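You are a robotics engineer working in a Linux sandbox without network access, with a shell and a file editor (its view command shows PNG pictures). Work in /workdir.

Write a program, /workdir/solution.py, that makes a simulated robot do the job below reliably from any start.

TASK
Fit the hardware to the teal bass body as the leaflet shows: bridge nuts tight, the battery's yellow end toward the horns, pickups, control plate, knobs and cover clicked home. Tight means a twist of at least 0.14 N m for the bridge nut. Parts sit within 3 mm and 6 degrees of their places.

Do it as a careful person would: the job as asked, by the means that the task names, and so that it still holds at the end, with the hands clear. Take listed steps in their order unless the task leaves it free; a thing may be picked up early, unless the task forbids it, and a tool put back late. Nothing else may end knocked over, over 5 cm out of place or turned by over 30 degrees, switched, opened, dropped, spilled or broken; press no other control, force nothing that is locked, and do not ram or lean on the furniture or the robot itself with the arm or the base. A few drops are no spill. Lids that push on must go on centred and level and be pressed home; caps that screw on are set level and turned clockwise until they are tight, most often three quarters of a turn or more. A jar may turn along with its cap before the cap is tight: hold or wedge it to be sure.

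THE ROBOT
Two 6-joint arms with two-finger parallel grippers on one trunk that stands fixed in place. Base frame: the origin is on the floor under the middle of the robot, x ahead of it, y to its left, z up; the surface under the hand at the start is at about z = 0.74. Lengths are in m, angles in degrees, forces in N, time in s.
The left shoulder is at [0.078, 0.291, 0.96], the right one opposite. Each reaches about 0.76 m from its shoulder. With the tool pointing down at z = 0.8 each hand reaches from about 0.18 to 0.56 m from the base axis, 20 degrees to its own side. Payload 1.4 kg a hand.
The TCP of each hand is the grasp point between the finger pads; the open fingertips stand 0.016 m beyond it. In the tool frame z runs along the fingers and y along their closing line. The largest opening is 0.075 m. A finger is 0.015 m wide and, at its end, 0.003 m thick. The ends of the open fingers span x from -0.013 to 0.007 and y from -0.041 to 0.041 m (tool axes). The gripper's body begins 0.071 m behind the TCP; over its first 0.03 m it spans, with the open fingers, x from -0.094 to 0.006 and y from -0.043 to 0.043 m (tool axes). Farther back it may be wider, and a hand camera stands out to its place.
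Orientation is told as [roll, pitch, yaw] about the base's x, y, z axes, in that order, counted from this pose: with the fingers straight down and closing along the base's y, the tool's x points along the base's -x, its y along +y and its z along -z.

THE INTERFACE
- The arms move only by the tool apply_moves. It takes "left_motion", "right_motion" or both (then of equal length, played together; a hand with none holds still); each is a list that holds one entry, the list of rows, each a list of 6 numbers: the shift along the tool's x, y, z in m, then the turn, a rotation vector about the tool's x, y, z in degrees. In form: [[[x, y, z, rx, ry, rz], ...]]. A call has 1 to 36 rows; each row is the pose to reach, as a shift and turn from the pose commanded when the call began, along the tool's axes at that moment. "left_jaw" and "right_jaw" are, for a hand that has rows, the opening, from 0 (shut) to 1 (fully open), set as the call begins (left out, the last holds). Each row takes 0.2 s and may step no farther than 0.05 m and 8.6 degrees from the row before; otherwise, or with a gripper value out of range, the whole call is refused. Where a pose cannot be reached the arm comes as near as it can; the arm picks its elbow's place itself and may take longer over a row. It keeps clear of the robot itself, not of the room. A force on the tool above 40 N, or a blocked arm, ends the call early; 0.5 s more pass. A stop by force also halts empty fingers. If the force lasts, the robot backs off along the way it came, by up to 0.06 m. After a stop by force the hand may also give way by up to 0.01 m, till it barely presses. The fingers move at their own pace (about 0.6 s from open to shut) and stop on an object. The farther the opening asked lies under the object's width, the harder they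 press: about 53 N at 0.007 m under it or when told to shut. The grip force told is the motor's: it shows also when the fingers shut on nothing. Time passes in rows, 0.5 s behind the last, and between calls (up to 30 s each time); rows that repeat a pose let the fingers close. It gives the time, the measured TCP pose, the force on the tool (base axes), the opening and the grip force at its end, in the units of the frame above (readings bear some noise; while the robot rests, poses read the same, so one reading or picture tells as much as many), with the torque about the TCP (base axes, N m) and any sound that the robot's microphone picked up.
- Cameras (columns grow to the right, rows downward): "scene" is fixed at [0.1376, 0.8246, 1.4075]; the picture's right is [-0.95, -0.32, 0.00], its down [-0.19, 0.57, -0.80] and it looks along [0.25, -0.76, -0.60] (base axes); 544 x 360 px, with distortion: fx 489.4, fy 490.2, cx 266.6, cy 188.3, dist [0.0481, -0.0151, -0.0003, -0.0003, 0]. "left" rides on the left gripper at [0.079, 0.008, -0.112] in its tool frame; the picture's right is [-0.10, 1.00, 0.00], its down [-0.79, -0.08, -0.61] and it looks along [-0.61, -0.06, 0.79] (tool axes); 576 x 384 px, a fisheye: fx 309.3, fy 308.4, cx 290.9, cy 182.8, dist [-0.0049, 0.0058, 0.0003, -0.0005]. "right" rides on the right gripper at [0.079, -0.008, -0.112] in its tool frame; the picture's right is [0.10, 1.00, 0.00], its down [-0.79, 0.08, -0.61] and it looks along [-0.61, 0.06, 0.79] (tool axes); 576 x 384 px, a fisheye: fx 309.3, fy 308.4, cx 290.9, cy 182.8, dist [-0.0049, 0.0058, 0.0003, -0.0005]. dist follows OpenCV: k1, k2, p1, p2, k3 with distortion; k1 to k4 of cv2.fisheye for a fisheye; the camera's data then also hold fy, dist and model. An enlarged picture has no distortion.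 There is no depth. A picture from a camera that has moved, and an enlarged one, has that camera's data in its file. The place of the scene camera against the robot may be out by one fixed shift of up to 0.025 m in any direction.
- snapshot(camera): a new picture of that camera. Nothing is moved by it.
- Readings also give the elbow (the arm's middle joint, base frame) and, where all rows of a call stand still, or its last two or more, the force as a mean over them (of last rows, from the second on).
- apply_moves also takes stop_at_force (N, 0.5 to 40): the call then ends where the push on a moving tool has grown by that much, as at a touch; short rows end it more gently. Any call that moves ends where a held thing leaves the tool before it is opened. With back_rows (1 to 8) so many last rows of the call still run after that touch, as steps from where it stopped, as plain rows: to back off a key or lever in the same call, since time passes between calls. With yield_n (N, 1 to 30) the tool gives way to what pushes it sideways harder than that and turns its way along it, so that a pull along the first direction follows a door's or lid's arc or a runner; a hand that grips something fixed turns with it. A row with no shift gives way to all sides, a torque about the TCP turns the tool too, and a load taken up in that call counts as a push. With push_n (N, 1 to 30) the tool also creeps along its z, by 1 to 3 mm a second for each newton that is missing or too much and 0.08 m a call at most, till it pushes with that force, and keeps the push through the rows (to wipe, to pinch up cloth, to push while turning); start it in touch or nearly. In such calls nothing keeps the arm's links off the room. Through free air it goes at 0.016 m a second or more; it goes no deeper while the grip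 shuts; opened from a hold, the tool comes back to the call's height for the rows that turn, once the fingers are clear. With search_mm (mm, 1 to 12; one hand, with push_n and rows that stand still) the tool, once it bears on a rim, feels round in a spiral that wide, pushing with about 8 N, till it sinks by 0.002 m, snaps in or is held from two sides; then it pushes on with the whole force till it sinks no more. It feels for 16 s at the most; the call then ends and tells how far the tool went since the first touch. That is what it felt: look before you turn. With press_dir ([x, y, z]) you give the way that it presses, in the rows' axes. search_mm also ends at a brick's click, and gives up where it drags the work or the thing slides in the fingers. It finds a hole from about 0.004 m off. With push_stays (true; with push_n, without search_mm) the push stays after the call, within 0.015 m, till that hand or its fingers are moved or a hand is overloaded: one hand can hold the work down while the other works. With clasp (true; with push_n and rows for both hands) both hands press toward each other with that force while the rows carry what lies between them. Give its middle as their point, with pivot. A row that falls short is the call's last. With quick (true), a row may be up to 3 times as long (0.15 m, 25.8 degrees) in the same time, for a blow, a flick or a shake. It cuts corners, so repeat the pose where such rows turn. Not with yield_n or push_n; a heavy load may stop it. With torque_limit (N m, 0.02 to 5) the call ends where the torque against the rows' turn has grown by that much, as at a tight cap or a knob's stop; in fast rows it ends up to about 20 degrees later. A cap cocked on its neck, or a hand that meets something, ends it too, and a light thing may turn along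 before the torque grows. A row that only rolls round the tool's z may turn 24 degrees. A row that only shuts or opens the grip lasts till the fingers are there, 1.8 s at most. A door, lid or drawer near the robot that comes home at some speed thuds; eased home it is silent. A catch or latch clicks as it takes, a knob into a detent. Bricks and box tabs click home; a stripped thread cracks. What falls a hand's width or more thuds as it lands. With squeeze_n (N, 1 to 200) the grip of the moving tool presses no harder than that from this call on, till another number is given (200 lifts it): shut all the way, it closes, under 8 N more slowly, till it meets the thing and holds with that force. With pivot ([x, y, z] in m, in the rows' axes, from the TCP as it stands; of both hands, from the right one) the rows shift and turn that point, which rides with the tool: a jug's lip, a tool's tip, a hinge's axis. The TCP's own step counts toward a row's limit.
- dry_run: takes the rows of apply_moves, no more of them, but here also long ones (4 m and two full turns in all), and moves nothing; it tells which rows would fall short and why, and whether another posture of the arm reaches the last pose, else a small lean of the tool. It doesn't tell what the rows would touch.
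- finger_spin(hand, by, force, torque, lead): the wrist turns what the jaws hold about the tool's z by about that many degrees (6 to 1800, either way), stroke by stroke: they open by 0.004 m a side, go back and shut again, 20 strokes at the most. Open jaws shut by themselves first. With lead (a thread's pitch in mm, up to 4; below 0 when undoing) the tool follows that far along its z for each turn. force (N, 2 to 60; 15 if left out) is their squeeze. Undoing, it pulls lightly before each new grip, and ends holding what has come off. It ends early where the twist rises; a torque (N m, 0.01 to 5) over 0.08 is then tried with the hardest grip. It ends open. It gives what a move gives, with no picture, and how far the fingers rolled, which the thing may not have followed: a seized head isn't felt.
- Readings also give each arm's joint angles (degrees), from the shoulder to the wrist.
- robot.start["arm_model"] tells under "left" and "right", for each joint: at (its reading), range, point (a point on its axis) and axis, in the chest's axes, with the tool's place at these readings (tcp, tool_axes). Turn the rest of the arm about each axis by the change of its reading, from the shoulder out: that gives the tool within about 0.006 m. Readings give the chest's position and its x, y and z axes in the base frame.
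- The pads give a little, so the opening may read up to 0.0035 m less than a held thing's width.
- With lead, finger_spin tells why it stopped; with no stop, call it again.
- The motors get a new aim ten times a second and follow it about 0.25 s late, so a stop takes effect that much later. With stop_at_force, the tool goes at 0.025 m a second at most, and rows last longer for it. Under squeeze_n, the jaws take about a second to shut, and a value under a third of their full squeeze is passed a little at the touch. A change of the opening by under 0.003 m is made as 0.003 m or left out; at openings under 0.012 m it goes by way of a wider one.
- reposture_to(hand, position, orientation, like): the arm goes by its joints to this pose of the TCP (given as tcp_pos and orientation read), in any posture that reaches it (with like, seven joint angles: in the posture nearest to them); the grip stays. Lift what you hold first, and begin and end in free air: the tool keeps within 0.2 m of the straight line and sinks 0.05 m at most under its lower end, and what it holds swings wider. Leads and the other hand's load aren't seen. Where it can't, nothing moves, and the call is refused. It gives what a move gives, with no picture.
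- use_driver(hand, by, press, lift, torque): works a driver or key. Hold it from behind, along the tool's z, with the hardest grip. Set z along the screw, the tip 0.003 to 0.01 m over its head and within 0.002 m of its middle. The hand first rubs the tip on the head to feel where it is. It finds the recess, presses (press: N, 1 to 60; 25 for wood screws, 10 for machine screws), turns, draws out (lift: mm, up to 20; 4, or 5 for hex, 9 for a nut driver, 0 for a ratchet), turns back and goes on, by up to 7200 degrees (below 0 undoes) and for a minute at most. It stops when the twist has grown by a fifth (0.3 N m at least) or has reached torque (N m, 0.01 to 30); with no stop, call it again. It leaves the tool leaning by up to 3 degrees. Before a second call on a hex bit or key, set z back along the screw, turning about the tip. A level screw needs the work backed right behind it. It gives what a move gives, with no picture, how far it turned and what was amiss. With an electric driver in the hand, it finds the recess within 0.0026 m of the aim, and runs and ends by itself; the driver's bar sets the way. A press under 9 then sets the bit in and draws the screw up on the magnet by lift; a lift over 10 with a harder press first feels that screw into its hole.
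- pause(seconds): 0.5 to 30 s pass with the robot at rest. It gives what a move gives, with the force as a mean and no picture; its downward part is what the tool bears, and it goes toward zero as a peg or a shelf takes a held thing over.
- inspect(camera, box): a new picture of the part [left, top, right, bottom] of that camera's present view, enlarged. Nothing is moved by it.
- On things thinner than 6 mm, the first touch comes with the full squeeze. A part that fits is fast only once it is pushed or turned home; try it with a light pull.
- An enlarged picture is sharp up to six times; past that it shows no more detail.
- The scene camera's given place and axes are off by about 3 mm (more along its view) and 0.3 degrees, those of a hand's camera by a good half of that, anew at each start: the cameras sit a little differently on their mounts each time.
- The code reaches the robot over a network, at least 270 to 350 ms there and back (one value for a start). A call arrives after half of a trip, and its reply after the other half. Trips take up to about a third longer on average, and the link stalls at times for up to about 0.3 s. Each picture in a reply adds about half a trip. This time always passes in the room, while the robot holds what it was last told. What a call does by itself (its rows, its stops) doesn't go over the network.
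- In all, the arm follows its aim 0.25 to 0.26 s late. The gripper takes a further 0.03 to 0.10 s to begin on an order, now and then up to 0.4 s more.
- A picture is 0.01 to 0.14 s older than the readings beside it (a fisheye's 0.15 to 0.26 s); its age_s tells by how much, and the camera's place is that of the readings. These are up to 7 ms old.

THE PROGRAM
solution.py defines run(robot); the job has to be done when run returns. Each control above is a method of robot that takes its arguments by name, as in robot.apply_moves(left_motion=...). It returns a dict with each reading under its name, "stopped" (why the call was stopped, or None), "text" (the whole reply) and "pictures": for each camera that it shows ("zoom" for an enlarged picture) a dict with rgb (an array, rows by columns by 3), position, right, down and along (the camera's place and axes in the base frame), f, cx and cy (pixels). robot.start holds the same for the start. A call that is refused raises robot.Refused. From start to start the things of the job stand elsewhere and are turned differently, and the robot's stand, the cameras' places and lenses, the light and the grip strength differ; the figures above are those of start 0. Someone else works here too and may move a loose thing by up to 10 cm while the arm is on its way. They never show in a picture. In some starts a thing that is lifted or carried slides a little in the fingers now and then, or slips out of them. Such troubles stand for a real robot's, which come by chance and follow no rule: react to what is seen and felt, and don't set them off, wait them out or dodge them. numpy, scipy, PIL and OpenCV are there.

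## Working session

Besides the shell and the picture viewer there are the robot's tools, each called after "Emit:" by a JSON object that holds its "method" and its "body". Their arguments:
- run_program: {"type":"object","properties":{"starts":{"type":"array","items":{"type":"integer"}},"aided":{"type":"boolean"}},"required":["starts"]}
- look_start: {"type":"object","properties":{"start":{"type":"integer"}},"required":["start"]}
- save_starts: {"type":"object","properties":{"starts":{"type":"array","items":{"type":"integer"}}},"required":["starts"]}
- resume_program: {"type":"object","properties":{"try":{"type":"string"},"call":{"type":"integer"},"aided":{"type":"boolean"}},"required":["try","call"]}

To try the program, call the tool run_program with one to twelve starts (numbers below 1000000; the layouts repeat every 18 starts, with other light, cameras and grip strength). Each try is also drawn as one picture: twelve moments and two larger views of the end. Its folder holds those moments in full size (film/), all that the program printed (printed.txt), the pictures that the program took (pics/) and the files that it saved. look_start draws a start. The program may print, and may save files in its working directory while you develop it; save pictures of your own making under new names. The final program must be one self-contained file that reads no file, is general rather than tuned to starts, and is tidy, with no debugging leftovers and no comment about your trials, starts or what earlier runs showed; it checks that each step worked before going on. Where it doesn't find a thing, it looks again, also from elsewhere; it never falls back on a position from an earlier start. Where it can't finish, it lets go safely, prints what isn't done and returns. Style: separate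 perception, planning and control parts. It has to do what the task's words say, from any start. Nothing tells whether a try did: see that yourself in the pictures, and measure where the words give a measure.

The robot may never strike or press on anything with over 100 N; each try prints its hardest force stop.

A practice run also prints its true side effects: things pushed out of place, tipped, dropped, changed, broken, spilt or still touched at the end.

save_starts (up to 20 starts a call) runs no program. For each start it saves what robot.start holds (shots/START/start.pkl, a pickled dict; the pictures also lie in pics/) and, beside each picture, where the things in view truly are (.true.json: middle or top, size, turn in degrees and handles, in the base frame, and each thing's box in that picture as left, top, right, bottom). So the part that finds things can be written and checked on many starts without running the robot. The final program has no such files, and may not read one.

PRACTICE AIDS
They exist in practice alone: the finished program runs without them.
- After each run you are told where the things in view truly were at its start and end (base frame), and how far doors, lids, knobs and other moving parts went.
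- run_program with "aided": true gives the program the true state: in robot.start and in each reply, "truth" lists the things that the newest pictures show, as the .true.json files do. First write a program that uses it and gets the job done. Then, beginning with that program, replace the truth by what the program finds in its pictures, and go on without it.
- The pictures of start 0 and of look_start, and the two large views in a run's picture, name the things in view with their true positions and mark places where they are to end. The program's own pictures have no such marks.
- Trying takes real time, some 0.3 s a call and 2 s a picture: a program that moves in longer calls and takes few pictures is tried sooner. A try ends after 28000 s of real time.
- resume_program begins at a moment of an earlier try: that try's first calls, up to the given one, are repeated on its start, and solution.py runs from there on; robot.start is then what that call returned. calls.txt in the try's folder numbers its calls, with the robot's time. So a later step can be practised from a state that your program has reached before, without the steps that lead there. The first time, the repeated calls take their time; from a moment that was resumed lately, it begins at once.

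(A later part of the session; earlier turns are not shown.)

```bash
cd /workdir; cat src/54_body.py src/56_recognise.py
```

```text
# ======================================================================================
# Perception: the bass body, and the arms' errors as measured against it
# ======================================================================================

class Grid:
    """Square cells over the workplace; rows run along the base's x."""

    LOW, HIGH = np.array([-0.3, -0.9]), np.array([1.1, 0.9])

    def __init__(self, cell):
        self.cell = cell
        self.shape = tuple(np.round((self.HIGH - self.LOW) / cell).astype(int))

    def place(self, index):
        return self.LOW + (np.asarray(index) + 0.5) * self.cell

    def index(self, points):
        cells = ((points[..., :2] - self.LOW) / self.cell).astype(int)
        return tuple(np.clip(cells[..., k], 0, self.shape[k] - 1) for k in (0, 1))

    def points(self, height):
        places = self.place(np.stack(np.indices(self.shape), -1))
        return np.concatenate([places, np.full(self.shape + (1,), height)], -1)

    def fill(self, image, outline, value):
        cells = (outline[:, :2] - self.LOW) / self.cell - 0.5
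        cv2.fillPoly(image, [np.round(cells[:, ::-1] * 16).astype(np.int32)], value, shift=4)

    def lay_out(self, view, image, height):
        """An image of that view spread over the level at this height; zero where unseen."""
        points = self.points(height)
        ahead = (points - view.eye) @ view.pose[:3, 2] > 0.03
        pixels = np.where(ahead[..., None], view.project(points), -9).astype(np.float32)
        return cv2.remap(image.astype(np.float32), pixels, None, cv2.INTER_LINEAR)


def teal(view):
    red, green, blue = np.moveaxis(view.smooth(0) + 8, -1, 0)
    return (green > 1.15 * red) & (blue > 1.1 * red) & (blue < 1.25 * green) & (green > 40)


def spot_body(views, height):
    """The level pose at which the body's outline and cavities best match the teal in view."""
    grid, half = Grid(0.005), 50
    seen = sum(grid.lay_out(view, view.clear() * (teal(view) - 0.4), height) for view in views)
    best = (0.0, None)
    for yaw in range(0, 360, 5):
        def cells(outline):
            turned = outline * MM @ turn(Z, yaw)[:2, :2].T / grid.cell + half
            return [np.round(turned[:, ::-1] * 16).astype(np.int32)]
        pattern = np.zeros((2 * half + 1,) * 2, np.float32)
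        cv2.polylines(pattern, cells(BODY_OUTLINE), True, -1, 12, shift=4)
        cv2.fillPoly(pattern, cells(BODY_OUTLINE * 1.03), 1, shift=4)
        for hollow in CAVITIES + [NECK_POCKET]:
            cv2.fillPoly(pattern, cells(hollow), -1, shift=4)
        score = cv2.matchTemplate(seen, pattern, cv2.TM_CCORR)
        if score.max() > best[0]:
            x, y = grid.place(np.array(np.unravel_index(score.argmax(), score.shape)) + half)
            best = (score.max(), shift(x, y, height) @ turn(Z, yaw))
    return best[1]


def fit_body(views, guess, position, rotation, blockers=()):
    """Fit the body from a guess that is good to so many mm and degrees."""
    spans = [span for span in (24, 16, 12, 8, 6, 4, 3, 2) if span < 3 * position] + [1.5, 1, 1]
    return fit_shape(BODY, guess, views, doubt(position, rotation), spans, blockers=blockers)


def sight_body(views, guess, position, rotation):
    """The body in these views, from the guess or else by a search; None if it is not there."""
    def trials():
        if guess is not None:
            yield fit_body(views, guess, position, rotation)
        spot = spot_body(views[:1], BODY_TOP)
        if spot is not None:
            for dx, dy in ((0, 0), (1, 1), (-1, -1), (1, -1), (-1, 1)):
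                yield fit_body(views, shift(dx * 0.012, dy * 0.012, 0) @ spot, 20, 4)
    return next((fit for fit in trials() if fit.support > 0.6 and fit.length > 0.35), None)


def guess_mat(body):
    """The mat as it would lie with the body in its middle and the leaflet on the far side."""
    across = body[:3, 1] * np.sign(body[0, 1]) if abs(body[0, 1]) > 0.5 else X
    return shift(body[:3, 3] - BODY_HEIGHT * Z) @ turn(Z, heading(across))


def mat_colour(views, body):
    """The mat's colour in these views, taken all round the body."""
    ring = apply(body, layers(BODY_OUTLINE * 1.2, -BODY_HEIGHT / MM) * MM)
    blockers = [(BODY_BLOCK, body, 0.0)]
    colours = np.vstack([sample(view.rgb, view.project(ring[view.shows(ring, 3, blockers)]))
                         for view in views]).astype(float) + 1
    warmth = colours[:, 0] / colours[:, 2]
    plain = (warmth < np.percentile(warmth, 70)) & (colours[:, 0] > 0.85 * colours[:, 1])
    return np.median(colours[plain], 0) if plain.any() else np.full(3, 128.0)


def wooden(view):
    """How much each pixel has the table's colour, from -1 for the mat's grey to 1."""
    red, green, blue = np.log(np.moveaxis(view.smooth(0), -1, 0) + 4)
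    return np.clip((red - blue - 0.2) / 0.15, -1, 1) * (red > 3.8) * (red > green - 0.08)


def fit_mat(views, body):
    """The level pose at which the mat's rim and the leaflet's sides lie on the pictures."""
    guess, grid, half = guess_mat(body), Grid(0.004), 130
    seen = np.clip(sum(grid.lay_out(view, view.clear() * wooden(view), guess[2, 3])
                       for view in views), -2, 2)
    seen, near = np.pad(seen, half), np.linalg.norm(grid.points(0) - guess[:3, 3] * [1, 1, 0], axis=2)
    best = (-np.inf, guess)
    for yaw in heading(guess[:3, 0]) + np.arange(-10, 10.1, 1.0):
        pattern = np.zeros((2 * half + 1,) * 2, np.float32)
        for grown, value in ((40, 1), (0, -1), (-40, 0)):
            outline = rounded(517 + grown, 771 + grown, 0, 103.5) * MM @ turn(Z, yaw)[:2, :2].T
            cells = np.round((outline[:, ::-1] / grid.cell + half) * 16).astype(np.int32)
            cv2.fillPoly(pattern, [cells], value, shift=4)
        score = np.where(near < 0.1, cv2.matchTemplate(seen, pattern, cv2.TM_CCORR), -np.inf)
        if score.max() > best[0]:
            x, y = grid.place(np.unravel_index(score.argmax(), score.shape))
            best = (score.max(), shift(x, y, guess[2, 3]) @ turn(Z, yaw))
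    return fit_shape(MAT_LINES, best[1], views, doubt((5, 5, 0.1), (0.02, 0.02, 1)),
                     (6, 4, 3, 2, 2), blockers=[(BODY_BLOCK, body, 0.0)])


def fit_mount(views):
    """How a hand's camera truly sits, from views (in the tool's frame) of its own fingers."""
    error = np.eye(4)
    for spans in ((6, 4, 3), (2, 1.5), (1, 0.7), (0.7, 0.5)):
        prior = doubt(2.0, 0.1)
        total, pull = prior.copy(), np.zeros(6)
        for view, opening in views:
            shape = Shape([Solid((solid.corners + [0, side * opening / 2, 0]) / MM, "black")
                           for side in (1, -1) for solid in FINGER_ENDS[side].solids], step=1.5,
                          creases=0)
            fit = fit_shape(shape, np.eye(4), [view], prior, spans, start=error)
            move = twist(fit.pose) * np.repeat([1, np.pi / 180], 3)
            total += fit.information
            pull += (fit.information + prior) @ move
        error = untwist(np.linalg.solve(total, pull) * np.repeat([1, 180 / np.pi], 3))
    return inverse(error)


WORKING = np.array([28.0, 15, 100, 65, 90, 28])


@dataclass
class Sighting:
    """The body's pose in the tool's frame, how sure that is, and what the joints read then."""
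    hand: str
    joints: np.ndarray
    body: np.ndarray
    information: np.ndarray


def calibrate(kinematics, sightings, body):
    """Set both arms' errors so that all sightings agree on one level body.

    Returns the body's pose and each sighting's disagreement, in standard deviations.
    """
    play = np.linalg.inv(doubt(0.4, 0.1))
    whiten = np.array([np.linalg.cholesky(np.linalg.inv(
        4 * np.linalg.inv(s.information + doubt(50, 10)) + play)).T for s in sightings])
    joints, seen = np.array([s.joints for s in sightings]), np.array([s.body for s in sightings])

    def misses(numbers):
        pose = shift(*numbers[:2] * MM, BODY_TOP) @ turn(Z, numbers[2])
        rows, drift = np.zeros((len(sightings), 6)), []
        for hand, errors in zip(HANDS, numbers[3:].reshape(2, -1)):
            arm, mine = kinematics[hand], [s.hand == hand for s in sightings]
            arm.set_errors(errors * arm.SPREAD)
            q = np.vstack([WORKING, joints[mine]])
            tools = arm.forward(q + arm.error(q))
            drift.append((tools[0] - arm.ideal.forward(WORKING))[:3, 3])
            if any(mine):
                placed = tools[1:] @ seen[mine]
                turned = Rotation.from_matrix(placed[:, :3, :3] @ pose[:3, :3].T).as_rotvec()
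                rows[mine] = np.c_[placed[:, :3, 3] - pose[:3, 3], turned]
        return pose, np.einsum("nij,nj->ni", whiten, rows), np.ravel(drift)

    def residuals(numbers):
        _, rows, drift = misses(numbers)
        return np.r_[rows.ravel(), numbers[3:], drift / (5 * MM)]

    first = np.r_[body[:2, 3] / MM, heading(body[:3, 0]),
                  np.concatenate([kinematics[h].errors / Kinematics.SPREAD for h in HANDS])]
    best = least_squares(residuals, first, loss="soft_l1", f_scale=3, ftol=1e-3).x
    pose, rows, _ = misses(best)
    return pose, np.linalg.norm(rows, axis=1)


# ======================================================================================
# Perception: telling which part lies where, and how
# ======================================================================================

class EdgeMap:
    """A picture spread over a level, as the strength of its edges in twelve directions."""

    BINS = 12

    def __init__(self, view, centre, half, cell):
        self.view, self.centre, self.cell = view, centre, cell
        self.half = int(half / cell)
        run = np.arange(-self.half, self.half + 1) * cell
        points = centre + np.stack(np.meshgrid(run, run, [0], indexing="ij"), -1)[:, :, 0]
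        pixels = view.project(points)
        octave = int(np.clip(np.log2(1.5 * cell * view.scale(centre)), 0, 3))
        image = sample(view.smooth(octave), pixels)
        self.shown = (((pixels > 3) & (pixels < view.size - 4)).all(-1)
                      & (sample(view.clear().astype(np.float32), pixels) > 0.9))
        dx, dy = np.gradient(image, axis=(0, 1))
        xx, yy, xy = (dx * dx).mean(2), (dy * dy).mean(2), (dx * dy).mean(2)
        size, direction = np.sqrt(xx + yy), 0.5 * np.arctan2(2 * xy, xx - yy)
        strength = size ** 2 / (size ** 2 + (1.2 + 0.03 * image.mean(2)) ** 2)
        cells = np.stack(np.indices(size.shape)[::-1], -1)
        across = np.stack([np.sin(direction), np.cos(direction)], -1)
        strength *= self.shown & (size >= np.maximum(sample(size, cells + across),
                                                     sample(size, cells - across)))
        self.layers = []
        for k in range(self.BINS):
            layer = (strength * np.cos(direction - k * np.pi / self.BINS) ** 8).astype(np.float32)
            for radius, share in ((3, 0.85), (3, 0.6)):
                layer = np.maximum(layer, share * cv2.dilate(layer, np.ones((radius, radius))))
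            self.layers.append(np.where(self.shown, layer - 0.35, 0))
        self.layers = np.array(self.layers, np.float32)

    def best_shift(self, shape, pose, span):
        """The best score of the shape within so far of this pose, and the shift that has it."""
        eye = self.view.eye
        edges = shape.edges(apply(inverse(pose), eye))
        edges = edges[slice(None, None, max(1, len(edges.weight) // 90))]
        points = apply(pose, np.array([edges.points, edges.points + 1e-4 * edges.along]).reshape(-1, 3))
        flat = eye + (points - eye) * (self.centre[2] - eye[2]) / (points[:, 2:] - eye[2])
        flat, ahead = ((flat - self.centre)[:, :2] / self.cell + self.half).reshape(2, -1, 2)
        bins = np.round((heading(ahead - flat) + 90) / 180 * self.BINS).astype(int) % self.BINS
        steps, side = np.arange(-int(span / self.cell), int(span / self.cell) + 1), 2 * self.half + 1
        row, column = np.clip(np.round(flat).astype(int), steps[-1], side - 1 - steps[-1]).T
        windows = np.lib.stride_tricks.sliding_window_view(self.layers, (len(steps),) * 2, (1, 2))
        score = np.tensordot(edges.weight / edges.weight.sum(),
                             windows[bins, row - steps[-1], column - steps[-1]], 1)
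        i, j = np.unravel_index(score.argmax(), score.shape)
        return score[i, j], np.array([steps[i], steps[j], 0]) * self.cell


@cache
def attitudes(kind, leaning):
    """Ways in which a part can lie: on its faces or, if it may lean, also tipped from them."""
    ups = np.array(kind.faces)
    if leaning:
        tips = turn(Z, np.arange(0, 360, 90)) @ turn(X, 24)
        ups = np.vstack([ups] + [(swing(Z, up) @ tips)[:, :3, 2] for up in ups])
    if kind.round:
        tilts = np.arange(0, 181, 22.5) if leaning else angle(ups, Z)
        ups = turn(Y, np.unique(tilts))[:, :3, 2]
    step = np.clip(0.35 / kind.shape.reach, 5, 15)
    found = np.zeros((0, 4, 4))
    for pose in np.vstack([turn(Z, np.arange(0, 360, step)) @ swing(up, Z) for up in ups]):
        if (kind.turn_between(found, pose) > 3).all():
            found = np.concatenate([found, pose[None]])
    return found


def lay_down(kind, attitude, place):
    """The pose of a part that lies in this attitude with its middle over a point of the ground."""
    lowest = apply(attitude, kind.shape.hull - kind.middle)[:, 2].min()
    return shift(place - lowest * Z) @ attitude @ shift(-kind.middle)


def grounded(kind, pose):
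    """This pose, moved up or down onto the table, the mat or the body if it is that near to one."""
    drops = apply(pose, kind.shape.hull)[:, 2].min() - np.array([TABLE_TOP, MAT_TOP, BODY_TOP])
    drop = min(drops, key=abs)
    return shift(0, 0, -drop) @ pose if drop < 0.005 else pose


def scan_poses(maps, kind, choices, span, ground, count, apart):
    """The best of these attitudes, so many degrees apart, each as a pose for every edge map."""
    tries = []
    for attitude in choices:
        pose = lay_down(kind, attitude, ground * Z)
        middle, total, poses = apply(pose, kind.middle), 0.0, []
        for edges in maps:
            ray = edges.centre - edges.view.eye
            aimed = shift(edges.centre + ray * (middle[2] - edges.centre[2]) / ray[2] - middle) @ pose
            score, move = edges.best_shift(kind.shape, aimed, span)
            total += score / len(maps)
            poses.append(shift(move) @ aimed)
        tries.append((total, poses))
    best = []
    for _, poses in sorted(tries, key=lambda entry: -entry[0]):
        if all(kind.turn_between(poses[0], other[0]) > apart for other in best):
            best.append(poses)
        if len(best) == count:
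            break
    return best


def fit_views(kind, poses, views, prior, blockers):
    """Fit a part to views whose places are each a little off, from its pose in each of them.

    Returns the common pose, how sure that is, and each view's own fit.
    """
    pivot = np.mean([apply(pose, kind.middle) for pose in poses], 0)
    guess = shift(pivot) @ spin(poses[0]) @ shift(-kind.middle)
    play, degrees = np.linalg.inv(doubt(1.5, 0.3)), np.repeat([1, 180 / np.pi], 3)
    for spans in ((3, 2), (1.5, 1)):
        total, pull, centres = prior.copy(), np.zeros(6), []
        for view, start in zip(views, poses):
            fit = fit_shape(kind.shape, guess, [view], prior, spans, pivot, blockers, start)
            own = twist(shift(-pivot) @ fit.pose @ inverse(guess) @ shift(pivot)) / degrees
            damping = np.linalg.inv(np.eye(6) + fit.information @ play)
            total += damping @ fit.information
            pull += damping @ (fit.information + prior) @ own
            centres.append(apply(fit.pose, kind.middle))
        move = np.linalg.solve(total, pull) * degrees
        common = shift(pivot) @ untwist(move) @ shift(-pivot) @ guess
        poses = [shift(centre) @ spin(common) @ shift(-kind.middle) for centre in centres]
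    fits = [fit_shape(kind.shape, pose, [view], doubt(1, 0.7), (1, 0.8), apply(pose, kind.middle),
                      blockers) for view, pose in zip(views, poses)]
    return common, total, fits


def tones(view, points, octave=0):
    """Brightness, warmth and greenness (logarithms) with which these points show."""
    red, green, blue = np.moveaxis(np.log(sample(view.smooth(octave), view.project(points)) + 4),
                                   -1, 0)
    return (red + green + blue) / 3, red - blue, green - (red + blue) / 2


# The brightness against the ground, the warmth and the greenness that each material can show.
TONES = {"black": ((-3, -0.12), (-0.35, 0.8), (-0.07, 0.16)),
         "cream": ((-0.45, 1.2), (-0.2, 0.4), (0.005, 0.11)),
         "brass": ((-2, 1.5), (0.3, 3), (0.12, 1)), "yellow": ((-2, 1), (0.3, 3), (0.12, 1)),
         "blue": ((-2, 0.5), (-1.5, -0.25), (-0.35, -0.06)),
         "chrome": ((-1, 1.5), (-0.4, 0.8), (-0.1, 0.13)),
         "steel": ((-1, 1), (-0.35, 0.5), (-0.08, 0.08))}


def colour_match(view, kind, pose, blockers):
    """The share of a part's faces that show their material's colour, the worst counting most."""
    points, owner = kind.shape.faces(apply(inverse(pose), view.eye))
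    points = apply(pose, points)
    ring = apply(pose, kind.middle) + layers(circle(kind.size + 0.016), -0.01)
    shown, ring = view.shows(points, 3, blockers), ring[view.shows(ring, 3, blockers)]
    if shown.sum() < 8 or not len(ring):
        return 0.0
    light, warm, _ = tones(view, ring)
    seen = np.array(tones(view, points[shown])).T - [np.median(light + 0.6 * (warm < -0.3)), 0, 0]
    materials = np.array([solid.material for solid in kind.shape.solids])[owner[shown]]
    limits = np.array([TONES[material] for material in materials])
    right = ((seen > limits[..., 0]) & (seen < limits[..., 1])).all(1)
    return min((right[materials == m].sum() + 1) / ((materials == m).sum() + 1) for m in materials)


def markedness(view, kind, pose):
    """How plainly the top shows its marks: above zero if they are there, below if it is blank."""
    lines = MM * np.vstack([np.linspace(mark.points, np.roll(mark.points, 1, 0), 12).reshape(-1, 3)
                            for mark in kind.shape.marks])
    facing = unit(apply(inverse(pose), view.eye) - lines.mean(0))[2]
    if facing < 0.25:
        return 0.0
    half = np.ptp(kind.shape.hull, axis=0)[:2] / 2 - (1.5 + 0.5 / facing) * MM
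    grid = np.stack(np.meshgrid(*(np.arange(-h, h, 0.3 * MM) for h in half), lines[:1, 2],
                                indexing="ij"), -1)[:, :, 0]
    if view.shows(apply(pose, lines)).mean() < 0.9:
        return 0.0
    patch = np.log(sample(view.smooth(0), view.project(apply(pose, grid))) + 10)
    slope = np.gradient(cv2.GaussianBlur(patch, (0, 0), 1.2), axis=1)
    busy = ((slope - cv2.GaussianBlur(slope, (0, 0), 6)) ** 2).sum(2) + 1e-9
    near = cKDTree(lines).query(grid)[0] < MM
    ratio = busy[near].mean() / busy[~near & near.any(1)[:, None]].mean()
    return np.clip(np.log(ratio) - 0.8, -0.8, 1.2)


@dataclass
class Finding:
    """A part as some views show it. Evidence is the length of edge (m) that speaks for it."""
    kind: Kind
    pose: np.ndarray
    views: list
    poses: list
    support: float
    colour: float
    evidence: float
    sureness: float = np.inf

    @property
    def credible(self):
        return self.support > 0.45 and self.colour > 0.4 and self.evidence > 0.45 * self.kind.size

    def settle_alias(self):
        """Of the poses with the same outline, take the one that puts the marks where they are."""
        middle = self.kind.middle
        aliases = shift(middle) @ self.kind.aliases @ shift(-middle)
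        if len(aliases) > 1:
            scores = np.array([sum(markedness(view, self.kind, pose @ alias)
                                   for view, pose in zip(self.views, self.poses))
                               for alias in aliases])
            best = np.argmax(scores + 0.1 * (np.arange(len(scores)) == 0))
            upright = aliases[:, 2, 2] * aliases[best, 2, 2] > 0
            self.sureness = scores[best] - scores[~upright].max()
            self.pose, self.poses = self.pose @ aliases[best], [p @ aliases[best] for p in self.poses]


def weigh(kind, poses, views, prior, terrain, top):
    """Fit a part, and judge the result; it should rest on the terrain, at that level at most."""
    blockers = [(terrain, np.eye(4), 0.0)]
    pose, _, fits = fit_views(kind, poses, views, prior, blockers)
    length = sum(fit.length for fit in fits)
    borne = sum(fit.length * fit.support for fit in fits)
    colour = max(colour_match(view, kind, fit.pose, blockers) for view, fit in zip(views, fits))
    hull = apply(pose, kind.shape.hull)
    grounds = np.minimum(terrain.height(hull, 0.004), top)
    afloat = max((hull[:, 2] - grounds).min(), TABLE_TOP - hull[:, 2].min(), 0)
    likely = min(1, 0.3 + colour) / (1 + (afloat / 0.012) ** 4)
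    return Finding(kind, pose, views, [fit.pose for fit in fits],
                   min(fit.support for fit in fits), colour,
                   likely * (borne - 0.3 * length) / len(views))


NUDGES = turn(np.array(list(product((-7, 0, 7), repeat=3))))


def recognise(kind, views, point, span, terrain):
    """The pose near a point in which a part of this kind best explains the views."""
    top = BODY_TOP if point[2] > BODY_TOP - 0.005 else MAT_TOP
    grounds = terrain.height(point + layers(circle(kind.size / 2 + 2 * span, sides=8), 0))
    grounds = np.minimum(grounds, top) if top == MAT_TOP else np.array([top])
    ground, even = (grounds.min() + grounds.max()) / 2, grounds.min() > top - 0.002
    maps = [EdgeMap(view, view.ground(view.project(point), ground + 0.012),
                    span + 0.62 * kind.size + 0.01, max(0.55 * MM, kind.size / 110))
            for view in views]

    def best_of(choices, count, apart, rotation):
        prior = doubt((10, 10, 3 if even else 6), rotation)
        return max((weigh(kind, poses, views, prior, terrain, top)
                    for poses in scan_poses(maps, kind, choices, span, ground, count, apart)),
                   key=lambda finding: finding.evidence)

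    best = best_of(attitudes(kind, False), 4, 12, (1, 1, 8))
    if best.support < (0.5 if even else 0.72) and best.colour > 0.15:
        leaning = best_of(attitudes(kind, True), 5, 25, 12)
        nudged = best_of(NUDGES @ spin(leaning.pose), 3, 5, 6)
        best = max(best, leaning, nudged, key=lambda f: f.evidence * (1 if f is best else 0.9))
    best.settle_alias()
    return best
```

```bash
cd /workdir; cat src/57_spot.py src/60_terrain.py
```

```text
# ======================================================================================
# Perception: what lies on the mat and the table
# ======================================================================================

def disc(diameter):
    return cv2.getStructuringElement(cv2.MORPH_ELLIPSE, (diameter, diameter))


def tidy(mask, closing, opening):
    """A mask with its gaps and holes filled and its thin streaks taken off."""
    mask = cv2.morphologyEx(mask.astype(np.uint8), cv2.MORPH_CLOSE, disc(closing))
    for outline in cv2.findContours(mask, cv2.RETR_EXTERNAL, cv2.CHAIN_APPROX_SIMPLE)[0]:
        if cv2.contourArea(outline) < 6000:
            cv2.fillPoly(mask, [outline], 1)
    return cv2.morphologyEx(mask, cv2.MORPH_OPEN, disc(opening))


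def silhouettes(view, placed, grown):
    """The pixels that these shapes cover, grown by so many m."""
    mask = np.zeros(view.rgb.shape[:2], np.uint8)
    for shape, pose in placed:
        for solid in shape.solids:
            corners = apply(pose, solid.corners)
            if shape.reach > 0.1:
                corners = np.vstack([apply(pose, np.linspace(a, b, 30)) for a, b, *_ in solid.creases])
            corners = corners[angle(corners - view.eye, view.pose[:3, 2]) < 75]
            if len(corners):
                hull = cv2.convexHull(view.project(corners).clip(-3000, 3000).astype(np.int32))
                rim = 2 * (grown + solid.radius) * view.scale(corners.mean(0))
                cv2.fillPoly(mask, [hull], 1)
                cv2.polylines(mask, [hull], True, 1, int(np.clip(rim, 1, 60)))
    return mask


def within_mat(points):
    """How far these points of the mat's frame lie within its rim."""
    return np.minimum(0.2585 - np.abs(points[..., 0] - 0.1035), 0.3855 - np.abs(points[..., 1]))


class Ground:
    """A view spread over the mat and the table beside it, in cells of the mat's frame."""

    CELL = 0.001
    PLACES = np.stack(np.mgrid[-0.21:0.44:CELL, -0.62:0.62:CELL, 0:1], -1)[:, :, 0].astype("f")

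    def __init__(self, view, mat, body):
        self.view, self.mat = view, mat
        eye = apply(inverse(mat), view.eye)
        reach = min(0.45, 1.8 * eye[2])
        near = np.linalg.norm(self.PLACES[::4, ::4] - eye, axis=2) < reach
        rows, columns = (np.flatnonzero(near.any(k)) * 4 for k in (1, 0))
        local = self.PLACES[rows[0]:rows[-1] + 1, columns[0]:columns[-1] + 1]
        self.corner, self.points = local[0, 0], apply(mat, local)
        self.pixels = view.project(self.points)
        covered = silhouettes(view, [(LEAFLET, mat), (PLATFORM, np.eye(4))], 0.008)
        for height in (0, -20, -40):
            outline = view.project(apply(body, layers(BODY_OUTLINE, height) * MM))
            outline = [outline.clip(-3000, 3000).astype(np.int32)]
            cv2.fillPoly(covered, outline, 1)
            cv2.polylines(covered, outline, True, 1, int(0.018 * view.scale(body[:3, 3])))
        table = local[..., 0] + (local[..., 0] - eye[0]) * (MAT_TOP - TABLE_TOP) / eye[2] > -0.188
        self.shown = ((self.spread(view.clear() & (covered == 0)) > 0.99) & table
                      & ((self.pixels > 3) & (self.pixels < view.size - 4)).all(-1)
                      & (np.linalg.norm(local - eye, axis=2) < reach))
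        self.sort_colours(within_mat(local))

    def sort_colours(self, inside):
        """Mark the cells by what they show; inside is how far each lies within the mat."""
        octave = int(np.clip(np.log2(self.view.focal[0] / 300), 0, 2))
        light, warm, green = tones(self.view, self.points, octave)
        slope = np.hypot(*np.gradient(light))
        grey = (np.abs(warm) < 0.13) & (np.abs(green) < 0.04)
        wood = (np.abs(warm - 0.45) < 0.2) & (green > 0.01) & (green < 0.14)
        light = light - self.usual(light, np.where(inside > 0, grey, wood) & self.shown)
        rim = (np.abs(inside) < 0.014) & (warm > 0) & (warm < 0.7) & (np.abs(green - 0.05) < 0.08)
        self.bare = (np.where(inside > 0, grey, wood) | rim) & (light > -1) & (light < 0.4)
        self.yellow = (green > 0.2) & (warm > 0.55)
        self.blue = (green < -0.07) & (warm < -0.3)
        hue = np.abs(green + 0.02 - 0.2 * warm)
        unlike = ((light < -0.45) | (light > 0.3) | (warm < -0.09)
                  | (inside < -0.008) & (warm < 0.24))
        self.pale = ((hue < 0.07) & (np.abs(warm) < 0.3) & unlike
                     | (hue < 0.1) & (warm < 0.8) & (light < -0.9)
                     | (slope > 0.07) & (inside > 0.008))
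        self.pale &= (cv2.dilate(self.blue.astype(np.uint8), disc(5)) == 0) & ~self.yellow

    def spread(self, image):
        return sample(image.astype(np.float32), self.pixels)

    def behind(self, cells, points):
        """What these cells hold where the view sees the points."""
        eye = self.view.eye
        flat = eye + (points - eye) * (MAT_TOP - eye[2]) / (points[..., 2:] - eye[2])
        index = (apply(inverse(self.mat), flat) - self.corner)[..., 1::-1] / self.CELL
        return sample(np.pad(cells.astype(np.uint8), 1), index + 1) > 0

    @staticmethod
    def usual(light, plain):
        """The brightness of the bare ground about each cell."""
        if not plain.any():
            return light
        small, weight = light[::6, ::6], plain[::6, ::6].astype(np.float32)
        usual = np.full_like(small, np.median(light[plain]))
        for width in (20, 10, 6):
            trust = weight * np.exp(-((small - usual) / 0.3) ** 2) + 1e-3
            usual += (cv2.GaussianBlur(trust * (small - usual) * weight, (0, 0), width)
                      / (cv2.GaussianBlur(trust, (0, 0), width) + 0.02))
        return cv2.resize(usual, light.shape[::-1])

    def without(self, known, grown):
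        """The cells in view that none of the known parts covers."""
        covered = silhouettes(self.view, [(part.kind.shape, part.pose) for part in known], grown)
        return self.shown & (self.spread(covered) < 0.5)

    def blobs(self, known):
        """Patches that may be parts, other than the known ones; the largest come first."""
        free = self.without(known, 0.005)
        cut = cv2.dilate((~self.shown).astype(np.uint8), disc(5)) > 0
        found = []
        for colour, mask in (("blue", tidy(self.blue & free, 3, 11)),
                             ("yellow", tidy(self.yellow & free, 5, 7)),
                             ("pale", tidy(self.pale & free, 7, 9)),
                             ("broken", tidy(self.pale & free, 15, 11))):
            count, labels = cv2.connectedComponents(mask)
            for own in (labels == k for k in range(1, count)):
                middle, sides, _ = cv2.minAreaRect(self.points[own][:, :2].astype(np.float32))
                ray = np.r_[middle, MAT_TOP] - self.view.eye
                found.append(Blob(colour, self.view.eye + ray * (1 + 0.008 / ray[2]), max(sides),
                                  cut[own].any()))
        return sorted((blob for blob in found if blob.kinds()), key=lambda blob: -blob.length)


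@dataclass(eq=False)
class Blob:
    """A patch of one sort in a view; it may be cut off by what hides the rest."""
    sort: str
    point: np.ndarray
    length: float
    cut: bool

    SIZES = {"blue": [(BATTERY, 14, 65)], "yellow": [(SADDLE, 7, 40)],
             "broken": [(COVER, 40, 200), (WIDE_PICKUP, 60, 260), (SLIM_PICKUP, 60, 260),
                        (BRIDGE, 60, 260), (PLATE, 60, 260)]}
    SIZES["pale"] = [(SADDLE, 12, 45), (NUT, 12, 70), (KNOB, 12, 70)] + SIZES["broken"]

    def kinds(self):
        """The sorts of hardware that could make such a patch."""
        return [kind for kind, low, high in self.SIZES[self.sort]
                if low * (0.6 if self.cut else 1) < self.length / MM < high]

    def span(self, kind):
        """How far from the patch's middle such a part's middle may lie."""
        return np.clip(abs(self.length - 0.85 * kind.size) / 2 + 0.008, 0.008, 0.06)


def carve(grounds, known, places):
    """How high unknown things stand at these places: the room that no view shows to be empty."""
    levels = TABLE_TOP + np.arange(3, 34, 3) * MM
    points = places[..., None, :] * [1, 1, 0] + levels[:, None] * Z
    taken = empty = False
    for ground in grounds:
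        free = ground.without(known, 0.003)
        filled = cv2.morphologyEx((free & ~ground.bare).astype(np.uint8), cv2.MORPH_OPEN, disc(3))
        filled = cv2.morphologyEx(filled, cv2.MORPH_CLOSE, disc(7)) > 0
        taken = taken | ground.behind(free & filled, points)
        empty = empty | ground.behind(free & ~filled, points)
    return np.where(taken & ~empty, levels, 0).max(-1)
# ======================================================================================
# Planning: room for the arm
# ======================================================================================

class Terrain:
    """The height of what stands in each cell of the workplace."""

    GRID = Grid(0.002)

    def __init__(self, heights):
        self.heights, self.cache = heights, {}

    @classmethod
    def around(cls, mat, body):
        """The table, the mat, the leaflet, the robot's platform and the bare body."""
        table = np.full(cls.GRID.shape, TABLE_TOP, np.float32)
        ground = cls(table).plus([(MAT, mat), (LEAFLET, mat), (SURROUNDINGS, mat),
                                  (PLATFORM, np.eye(4))])
        along = unit(np.gradient(BODY_OUTLINE, axis=0))
        outline = BODY_OUTLINE + BODY_FILLET * along[:, ::-1] * [1, -1]
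        for points, depth in [(outline, 0)] + [(c, 0.01) for c in CAVITIES + [NECK_POCKET]]:
            cls.GRID.fill(ground.heights, apply(body, layers(points, 0) * MM), body[2, 3] - depth)
        return ground.plus([(BODY, body)])

    def plus(self, placed):
        """This terrain with some shapes standing in it."""
        heights, grid = self.heights.copy(), self.GRID
        for shape, pose in placed:
            for solid in shape.solids:
                corners, pad = apply(pose, solid.corners), solid.radius + grid.cell
                (x0, y0), (x1, y1) = (grid.index(p) for p in (corners.min(0) - pad,
                                                              corners.max(0) + pad))
                places = grid.place(np.stack(np.mgrid[x0:x1 + 1, y0:y1 + 1], -1))
                planes = solid.planes @ inverse(pose)
                rise = np.where(np.abs(planes[:, 2]) < 1e-6, 1e-6, planes[:, 2])
                spare = 0.4 * grid.cell * np.linalg.norm(planes[:, :2], axis=1)
                levels = (spare - planes[:, 3] - places @ planes[:, :2].T) / rise
                top = np.where(rise > 0, levels, np.inf).min(-1)
                inside = top >= np.where(rise < 0, levels, -np.inf).max(-1)
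                patch = heights[x0:x1 + 1, y0:y1 + 1]
                patch[inside] = np.maximum(patch, top)[inside]
        return Terrain(heights)

    def height(self, points, radius=0.0):
        """The greatest height within that radius of each point."""
        cells = round(radius / self.GRID.cell)
        if cells not in self.cache:
            pool = 1 if cells < 5 else 2 if cells < 12 else 4
            heights = cv2.dilate(self.heights, np.ones((pool, pool), np.uint8), anchor=(0, 0))
            disc = cv2.getStructuringElement(cv2.MORPH_ELLIPSE, (2 * (cells // pool) + 1,) * 2)
            self.cache[cells] = Grid(pool * self.GRID.cell), cv2.dilate(heights[::pool, ::pool], disc)
        grid, heights = self.cache[cells]
        return heights[grid.index(points)]

    def clears(self, points, radius, rise=None):
        """Whether all points of each set keep that far from the terrain, sideways and upward."""
        return (points[..., 2] - self.height(points, radius)
                > (radius if rise is None else rise)).all(-1)

    def hides(self, eyes, points, margin=0.0):
        """Whether the terrain stands in the way from an eye to a point."""
        share = np.linspace(0.17, 0.95, 22)[:, None] ** 2
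        way = points[..., None, :] + (eyes - points)[..., None, :] * share
        return (way[..., 2] < self.height(way) + margin - 0.002).any(-1)

    def level_room(self, height):
        """For each cell, how far the ground around it stays level at that height."""
        even = (np.abs(self.heights - height) < 0.001).astype(np.uint8)
        return cv2.distanceTransform(even, cv2.DIST_L2, 5) * self.GRID.cell


def dotted(corners, spacing):
    """Points along a line through these corners (mm)."""
    return MM * np.vstack([np.linspace(a, b, 2 + int(np.linalg.norm(np.subtract(b, a)) / spacing))
                           for a, b in zip(corners, corners[1:])])


FINGER_END = np.vstack([dotted([(7, top, -10), (7, tip, 16), (-7, tip, 16), (-25, top, -10)], 4)
                        for tip, top in ((0, 0), (2.4, 6.8))]
                       + [dotted([(0, 3, 12), (-9, 6.8, -10)], 5)])
FINGER_ROOT = np.vstack([dotted([(7, y2, -60), (7, y1, -27), (7, y0, -12), (-27, y0, -12),
                                 (-41, y1, -27), (-70, y2, -41), (-95, y2, -44)], 9)
                         for y0, y1, y2 in ((0, 1, 3), (7, 13.5, 24))])
HAND_BLOCK = np.vstack([dotted([(7, 45, z), (7, -45, z), (-95, -45, z), (-95, 45, z), (7, 45, z)],
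                               14) for z in (-60, -82)])
CAMERA_STALK = dotted([(85, 0, -121), (0, 0, -125)], 20)
HAND_MOTOR = dotted([(-44, 0, -105), (-44, 0, -180)], 25)


def finger_points(tools, points, opening):
    half = np.asarray(opening, float).reshape(-1, 1, 1) / 2 * tools[:, None, :3, 1]
    return np.concatenate([apply(tools, points) + half,
                           apply(tools, points * [1, -1, 1]) - half], 1)


def hand_fits(terrain, tools, opening, margin=0.0):
    """Whether the hand is clear at each of these poses; the fingertips may come very near."""
    opening = np.broadcast_to(opening, len(tools))
    fits = np.ones(len(tools), bool)
    for points, on_finger, radius, rise in (
            (CAMERA_STALK, False, 0.02, 0.02), (HAND_MOTOR, False, 0.038, 0.035),
            (FINGER_END, True, 0.002, 0.0012), (FINGER_ROOT, True, 0.006, 0.004),
            (HAND_BLOCK, False, 0.008, 0.006)):
        placed = (finger_points(tools[fits], points, opening[fits]) if on_finger
                  else apply(tools[fits], points))
        fits[fits] = terrain.clears(placed, radius + margin, rise + margin)
    return fits


def arm_fits(terrain, arm, q, opening, margin=0.0, load=None):
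    """Whether the arm can stand at each of these true angles, clear of everything."""
    fits = arm.slack(q) > 2
    elbow, wrist, palm, tools = arm.links(q[fits])
    share = np.linspace(0, 1, 6)[:, None]
    fore = wrist[:, None, :3, 3] * (1 - share) + elbow[:, None, :3, 3] * share
    motor = apply(palm, np.array([(-0.065, 0, 0), (-0.03, 0, 0), (0, 0, -0.035)]))
    free = terrain.clears(np.concatenate([fore, motor], 1), 0.038 + margin)
    upper = elbow[:, None, :3, 3] * share + arm.base * (1 - share)
    outliers = apply(tools, np.array([CAMERA_STALK[0], (0, 0, 0), (-0.09, 0, -0.06)]))
    free &= np.linalg.norm(upper[:, :, None] - outliers[:, None], axis=-1).min((1, 2)) > 0.08
    if load is not None:
        free &= terrain.clears(apply(tools, load), 0.004 + margin, margin)
    free[free] = hand_fits(terrain, tools[free], np.broadcast_to(opening, len(q))[fits][free],
                           margin)
    fits[fits] = free
    return fits


def between(first, last, step=2.0):
    return np.linspace(first, last, 2 + int(np.abs(last - first).max() / step))


def plan_route(terrain, arm, start, goal, opening, load=None, margin=0.012):
    """Angles by which the arm passes from start to goal; near either end it may come closer."""
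    ends = arm.forward(np.array([start, goal]))

    def free(first, last):
        q = between(first, last, 1.5)
        away = np.min([np.abs(q - end).max(1) for end in (start, goal)], 0)
        return (arm_fits(terrain, arm, q[away > 8], opening, margin, load).all()
                and arm_fits(terrain, arm, q[(away > 2) & (away <= 8)], opening, 0, load).all())

    if free(start, goal):
        return [start, goal]
    rng = np.random.default_rng(0)
    stops = []
    for end, q in zip(ends, (start, goal)):
        inward = unit((arm.base - end[:3, 3]) * [1, 1, 0])
        moves = np.array([up * Z + back * inward for up in (0.03, 0.06, 0.1, 0.15)
                          for back in (0, 0.05, -0.05)])
        moves = np.vstack([moves, -np.outer((0.04, 0.08), end[:3, 2])])
        raised = arm.solve(shift(moves) @ end)
        stops.append([q] + [r for r in raised[arm_fits(terrain, arm, raised, opening, margin, load)]
                            if free(q, r)])
    ways = [[start, a, b, goal] for a in stops[0] for b in stops[1]]
    for spread in (0, 15, 30):
        if spread:
            ways = [[start, a, (a + b) / 2 + rng.normal([0, -10, 0, 0, 0, 0], spread), b, goal]
                    for a, b in ([ends[rng.integers(len(ends))] for ends in stops]
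                                 for _ in range(120))]
        for way in sorted(ways, key=lambda way: np.linalg.norm(np.diff(way, axis=0), axis=1).sum()):
            if all(free(a, b) for a, b in zip(way[1:-2], way[2:-1])):
                return way
    raise Trouble("no clear way for the arm")


def travel(first, last):
    return np.abs((last - first) * [1, 1, 1, 0.7, 0.7, 0.4]).max(-1) / 100


def sight_options(terrain, arm, lens, targets, distances, margin, rng, count=2500):
    """Random postures that aim the hand's camera at the targets, and what each shows of them.

    The lens is a view of the open hand's camera, placed in the tool's frame.
    """
    aims = targets[rng.integers(len(targets), size=(3, count))].mean(0)
    lean = turn(Z, rng.uniform(0, 360, count)) @ turn(X, 50 * np.sqrt(rng.random(count)))
    aside = turn(Y, rng.normal(0, 8, count)) @ turn(X, rng.uniform(-20, -6, count))
    cameras = (shift(aims) @ lean @ shift(0, 0, rng.uniform(*distances, count)) @ DOWN
               @ turn(Z, rng.uniform(0, 360, count)) @ aside)
    q = arm.solve(cameras @ inverse(lens.pose))
    keep = (arm.slack(q) > 6) & arm_fits(terrain, arm, q, OPEN, margin)
    q, cameras = q[keep][:400], cameras[keep][:400]
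    pixels = lens.project(apply(lens.pose @ inverse(cameras), targets))
    shown = ((pixels > 12) & (pixels < lens.size - 12)).all(-1)
    column, row = np.clip(pixels, 0, lens.size - 1).astype(int).transpose(2, 0, 1)
    eyes = cameras[:, None, :3, 3]
    shown &= lens.clear()[row, column] & ~terrain.hides(eyes, targets[None])
    return q, shown, eyes - targets
```

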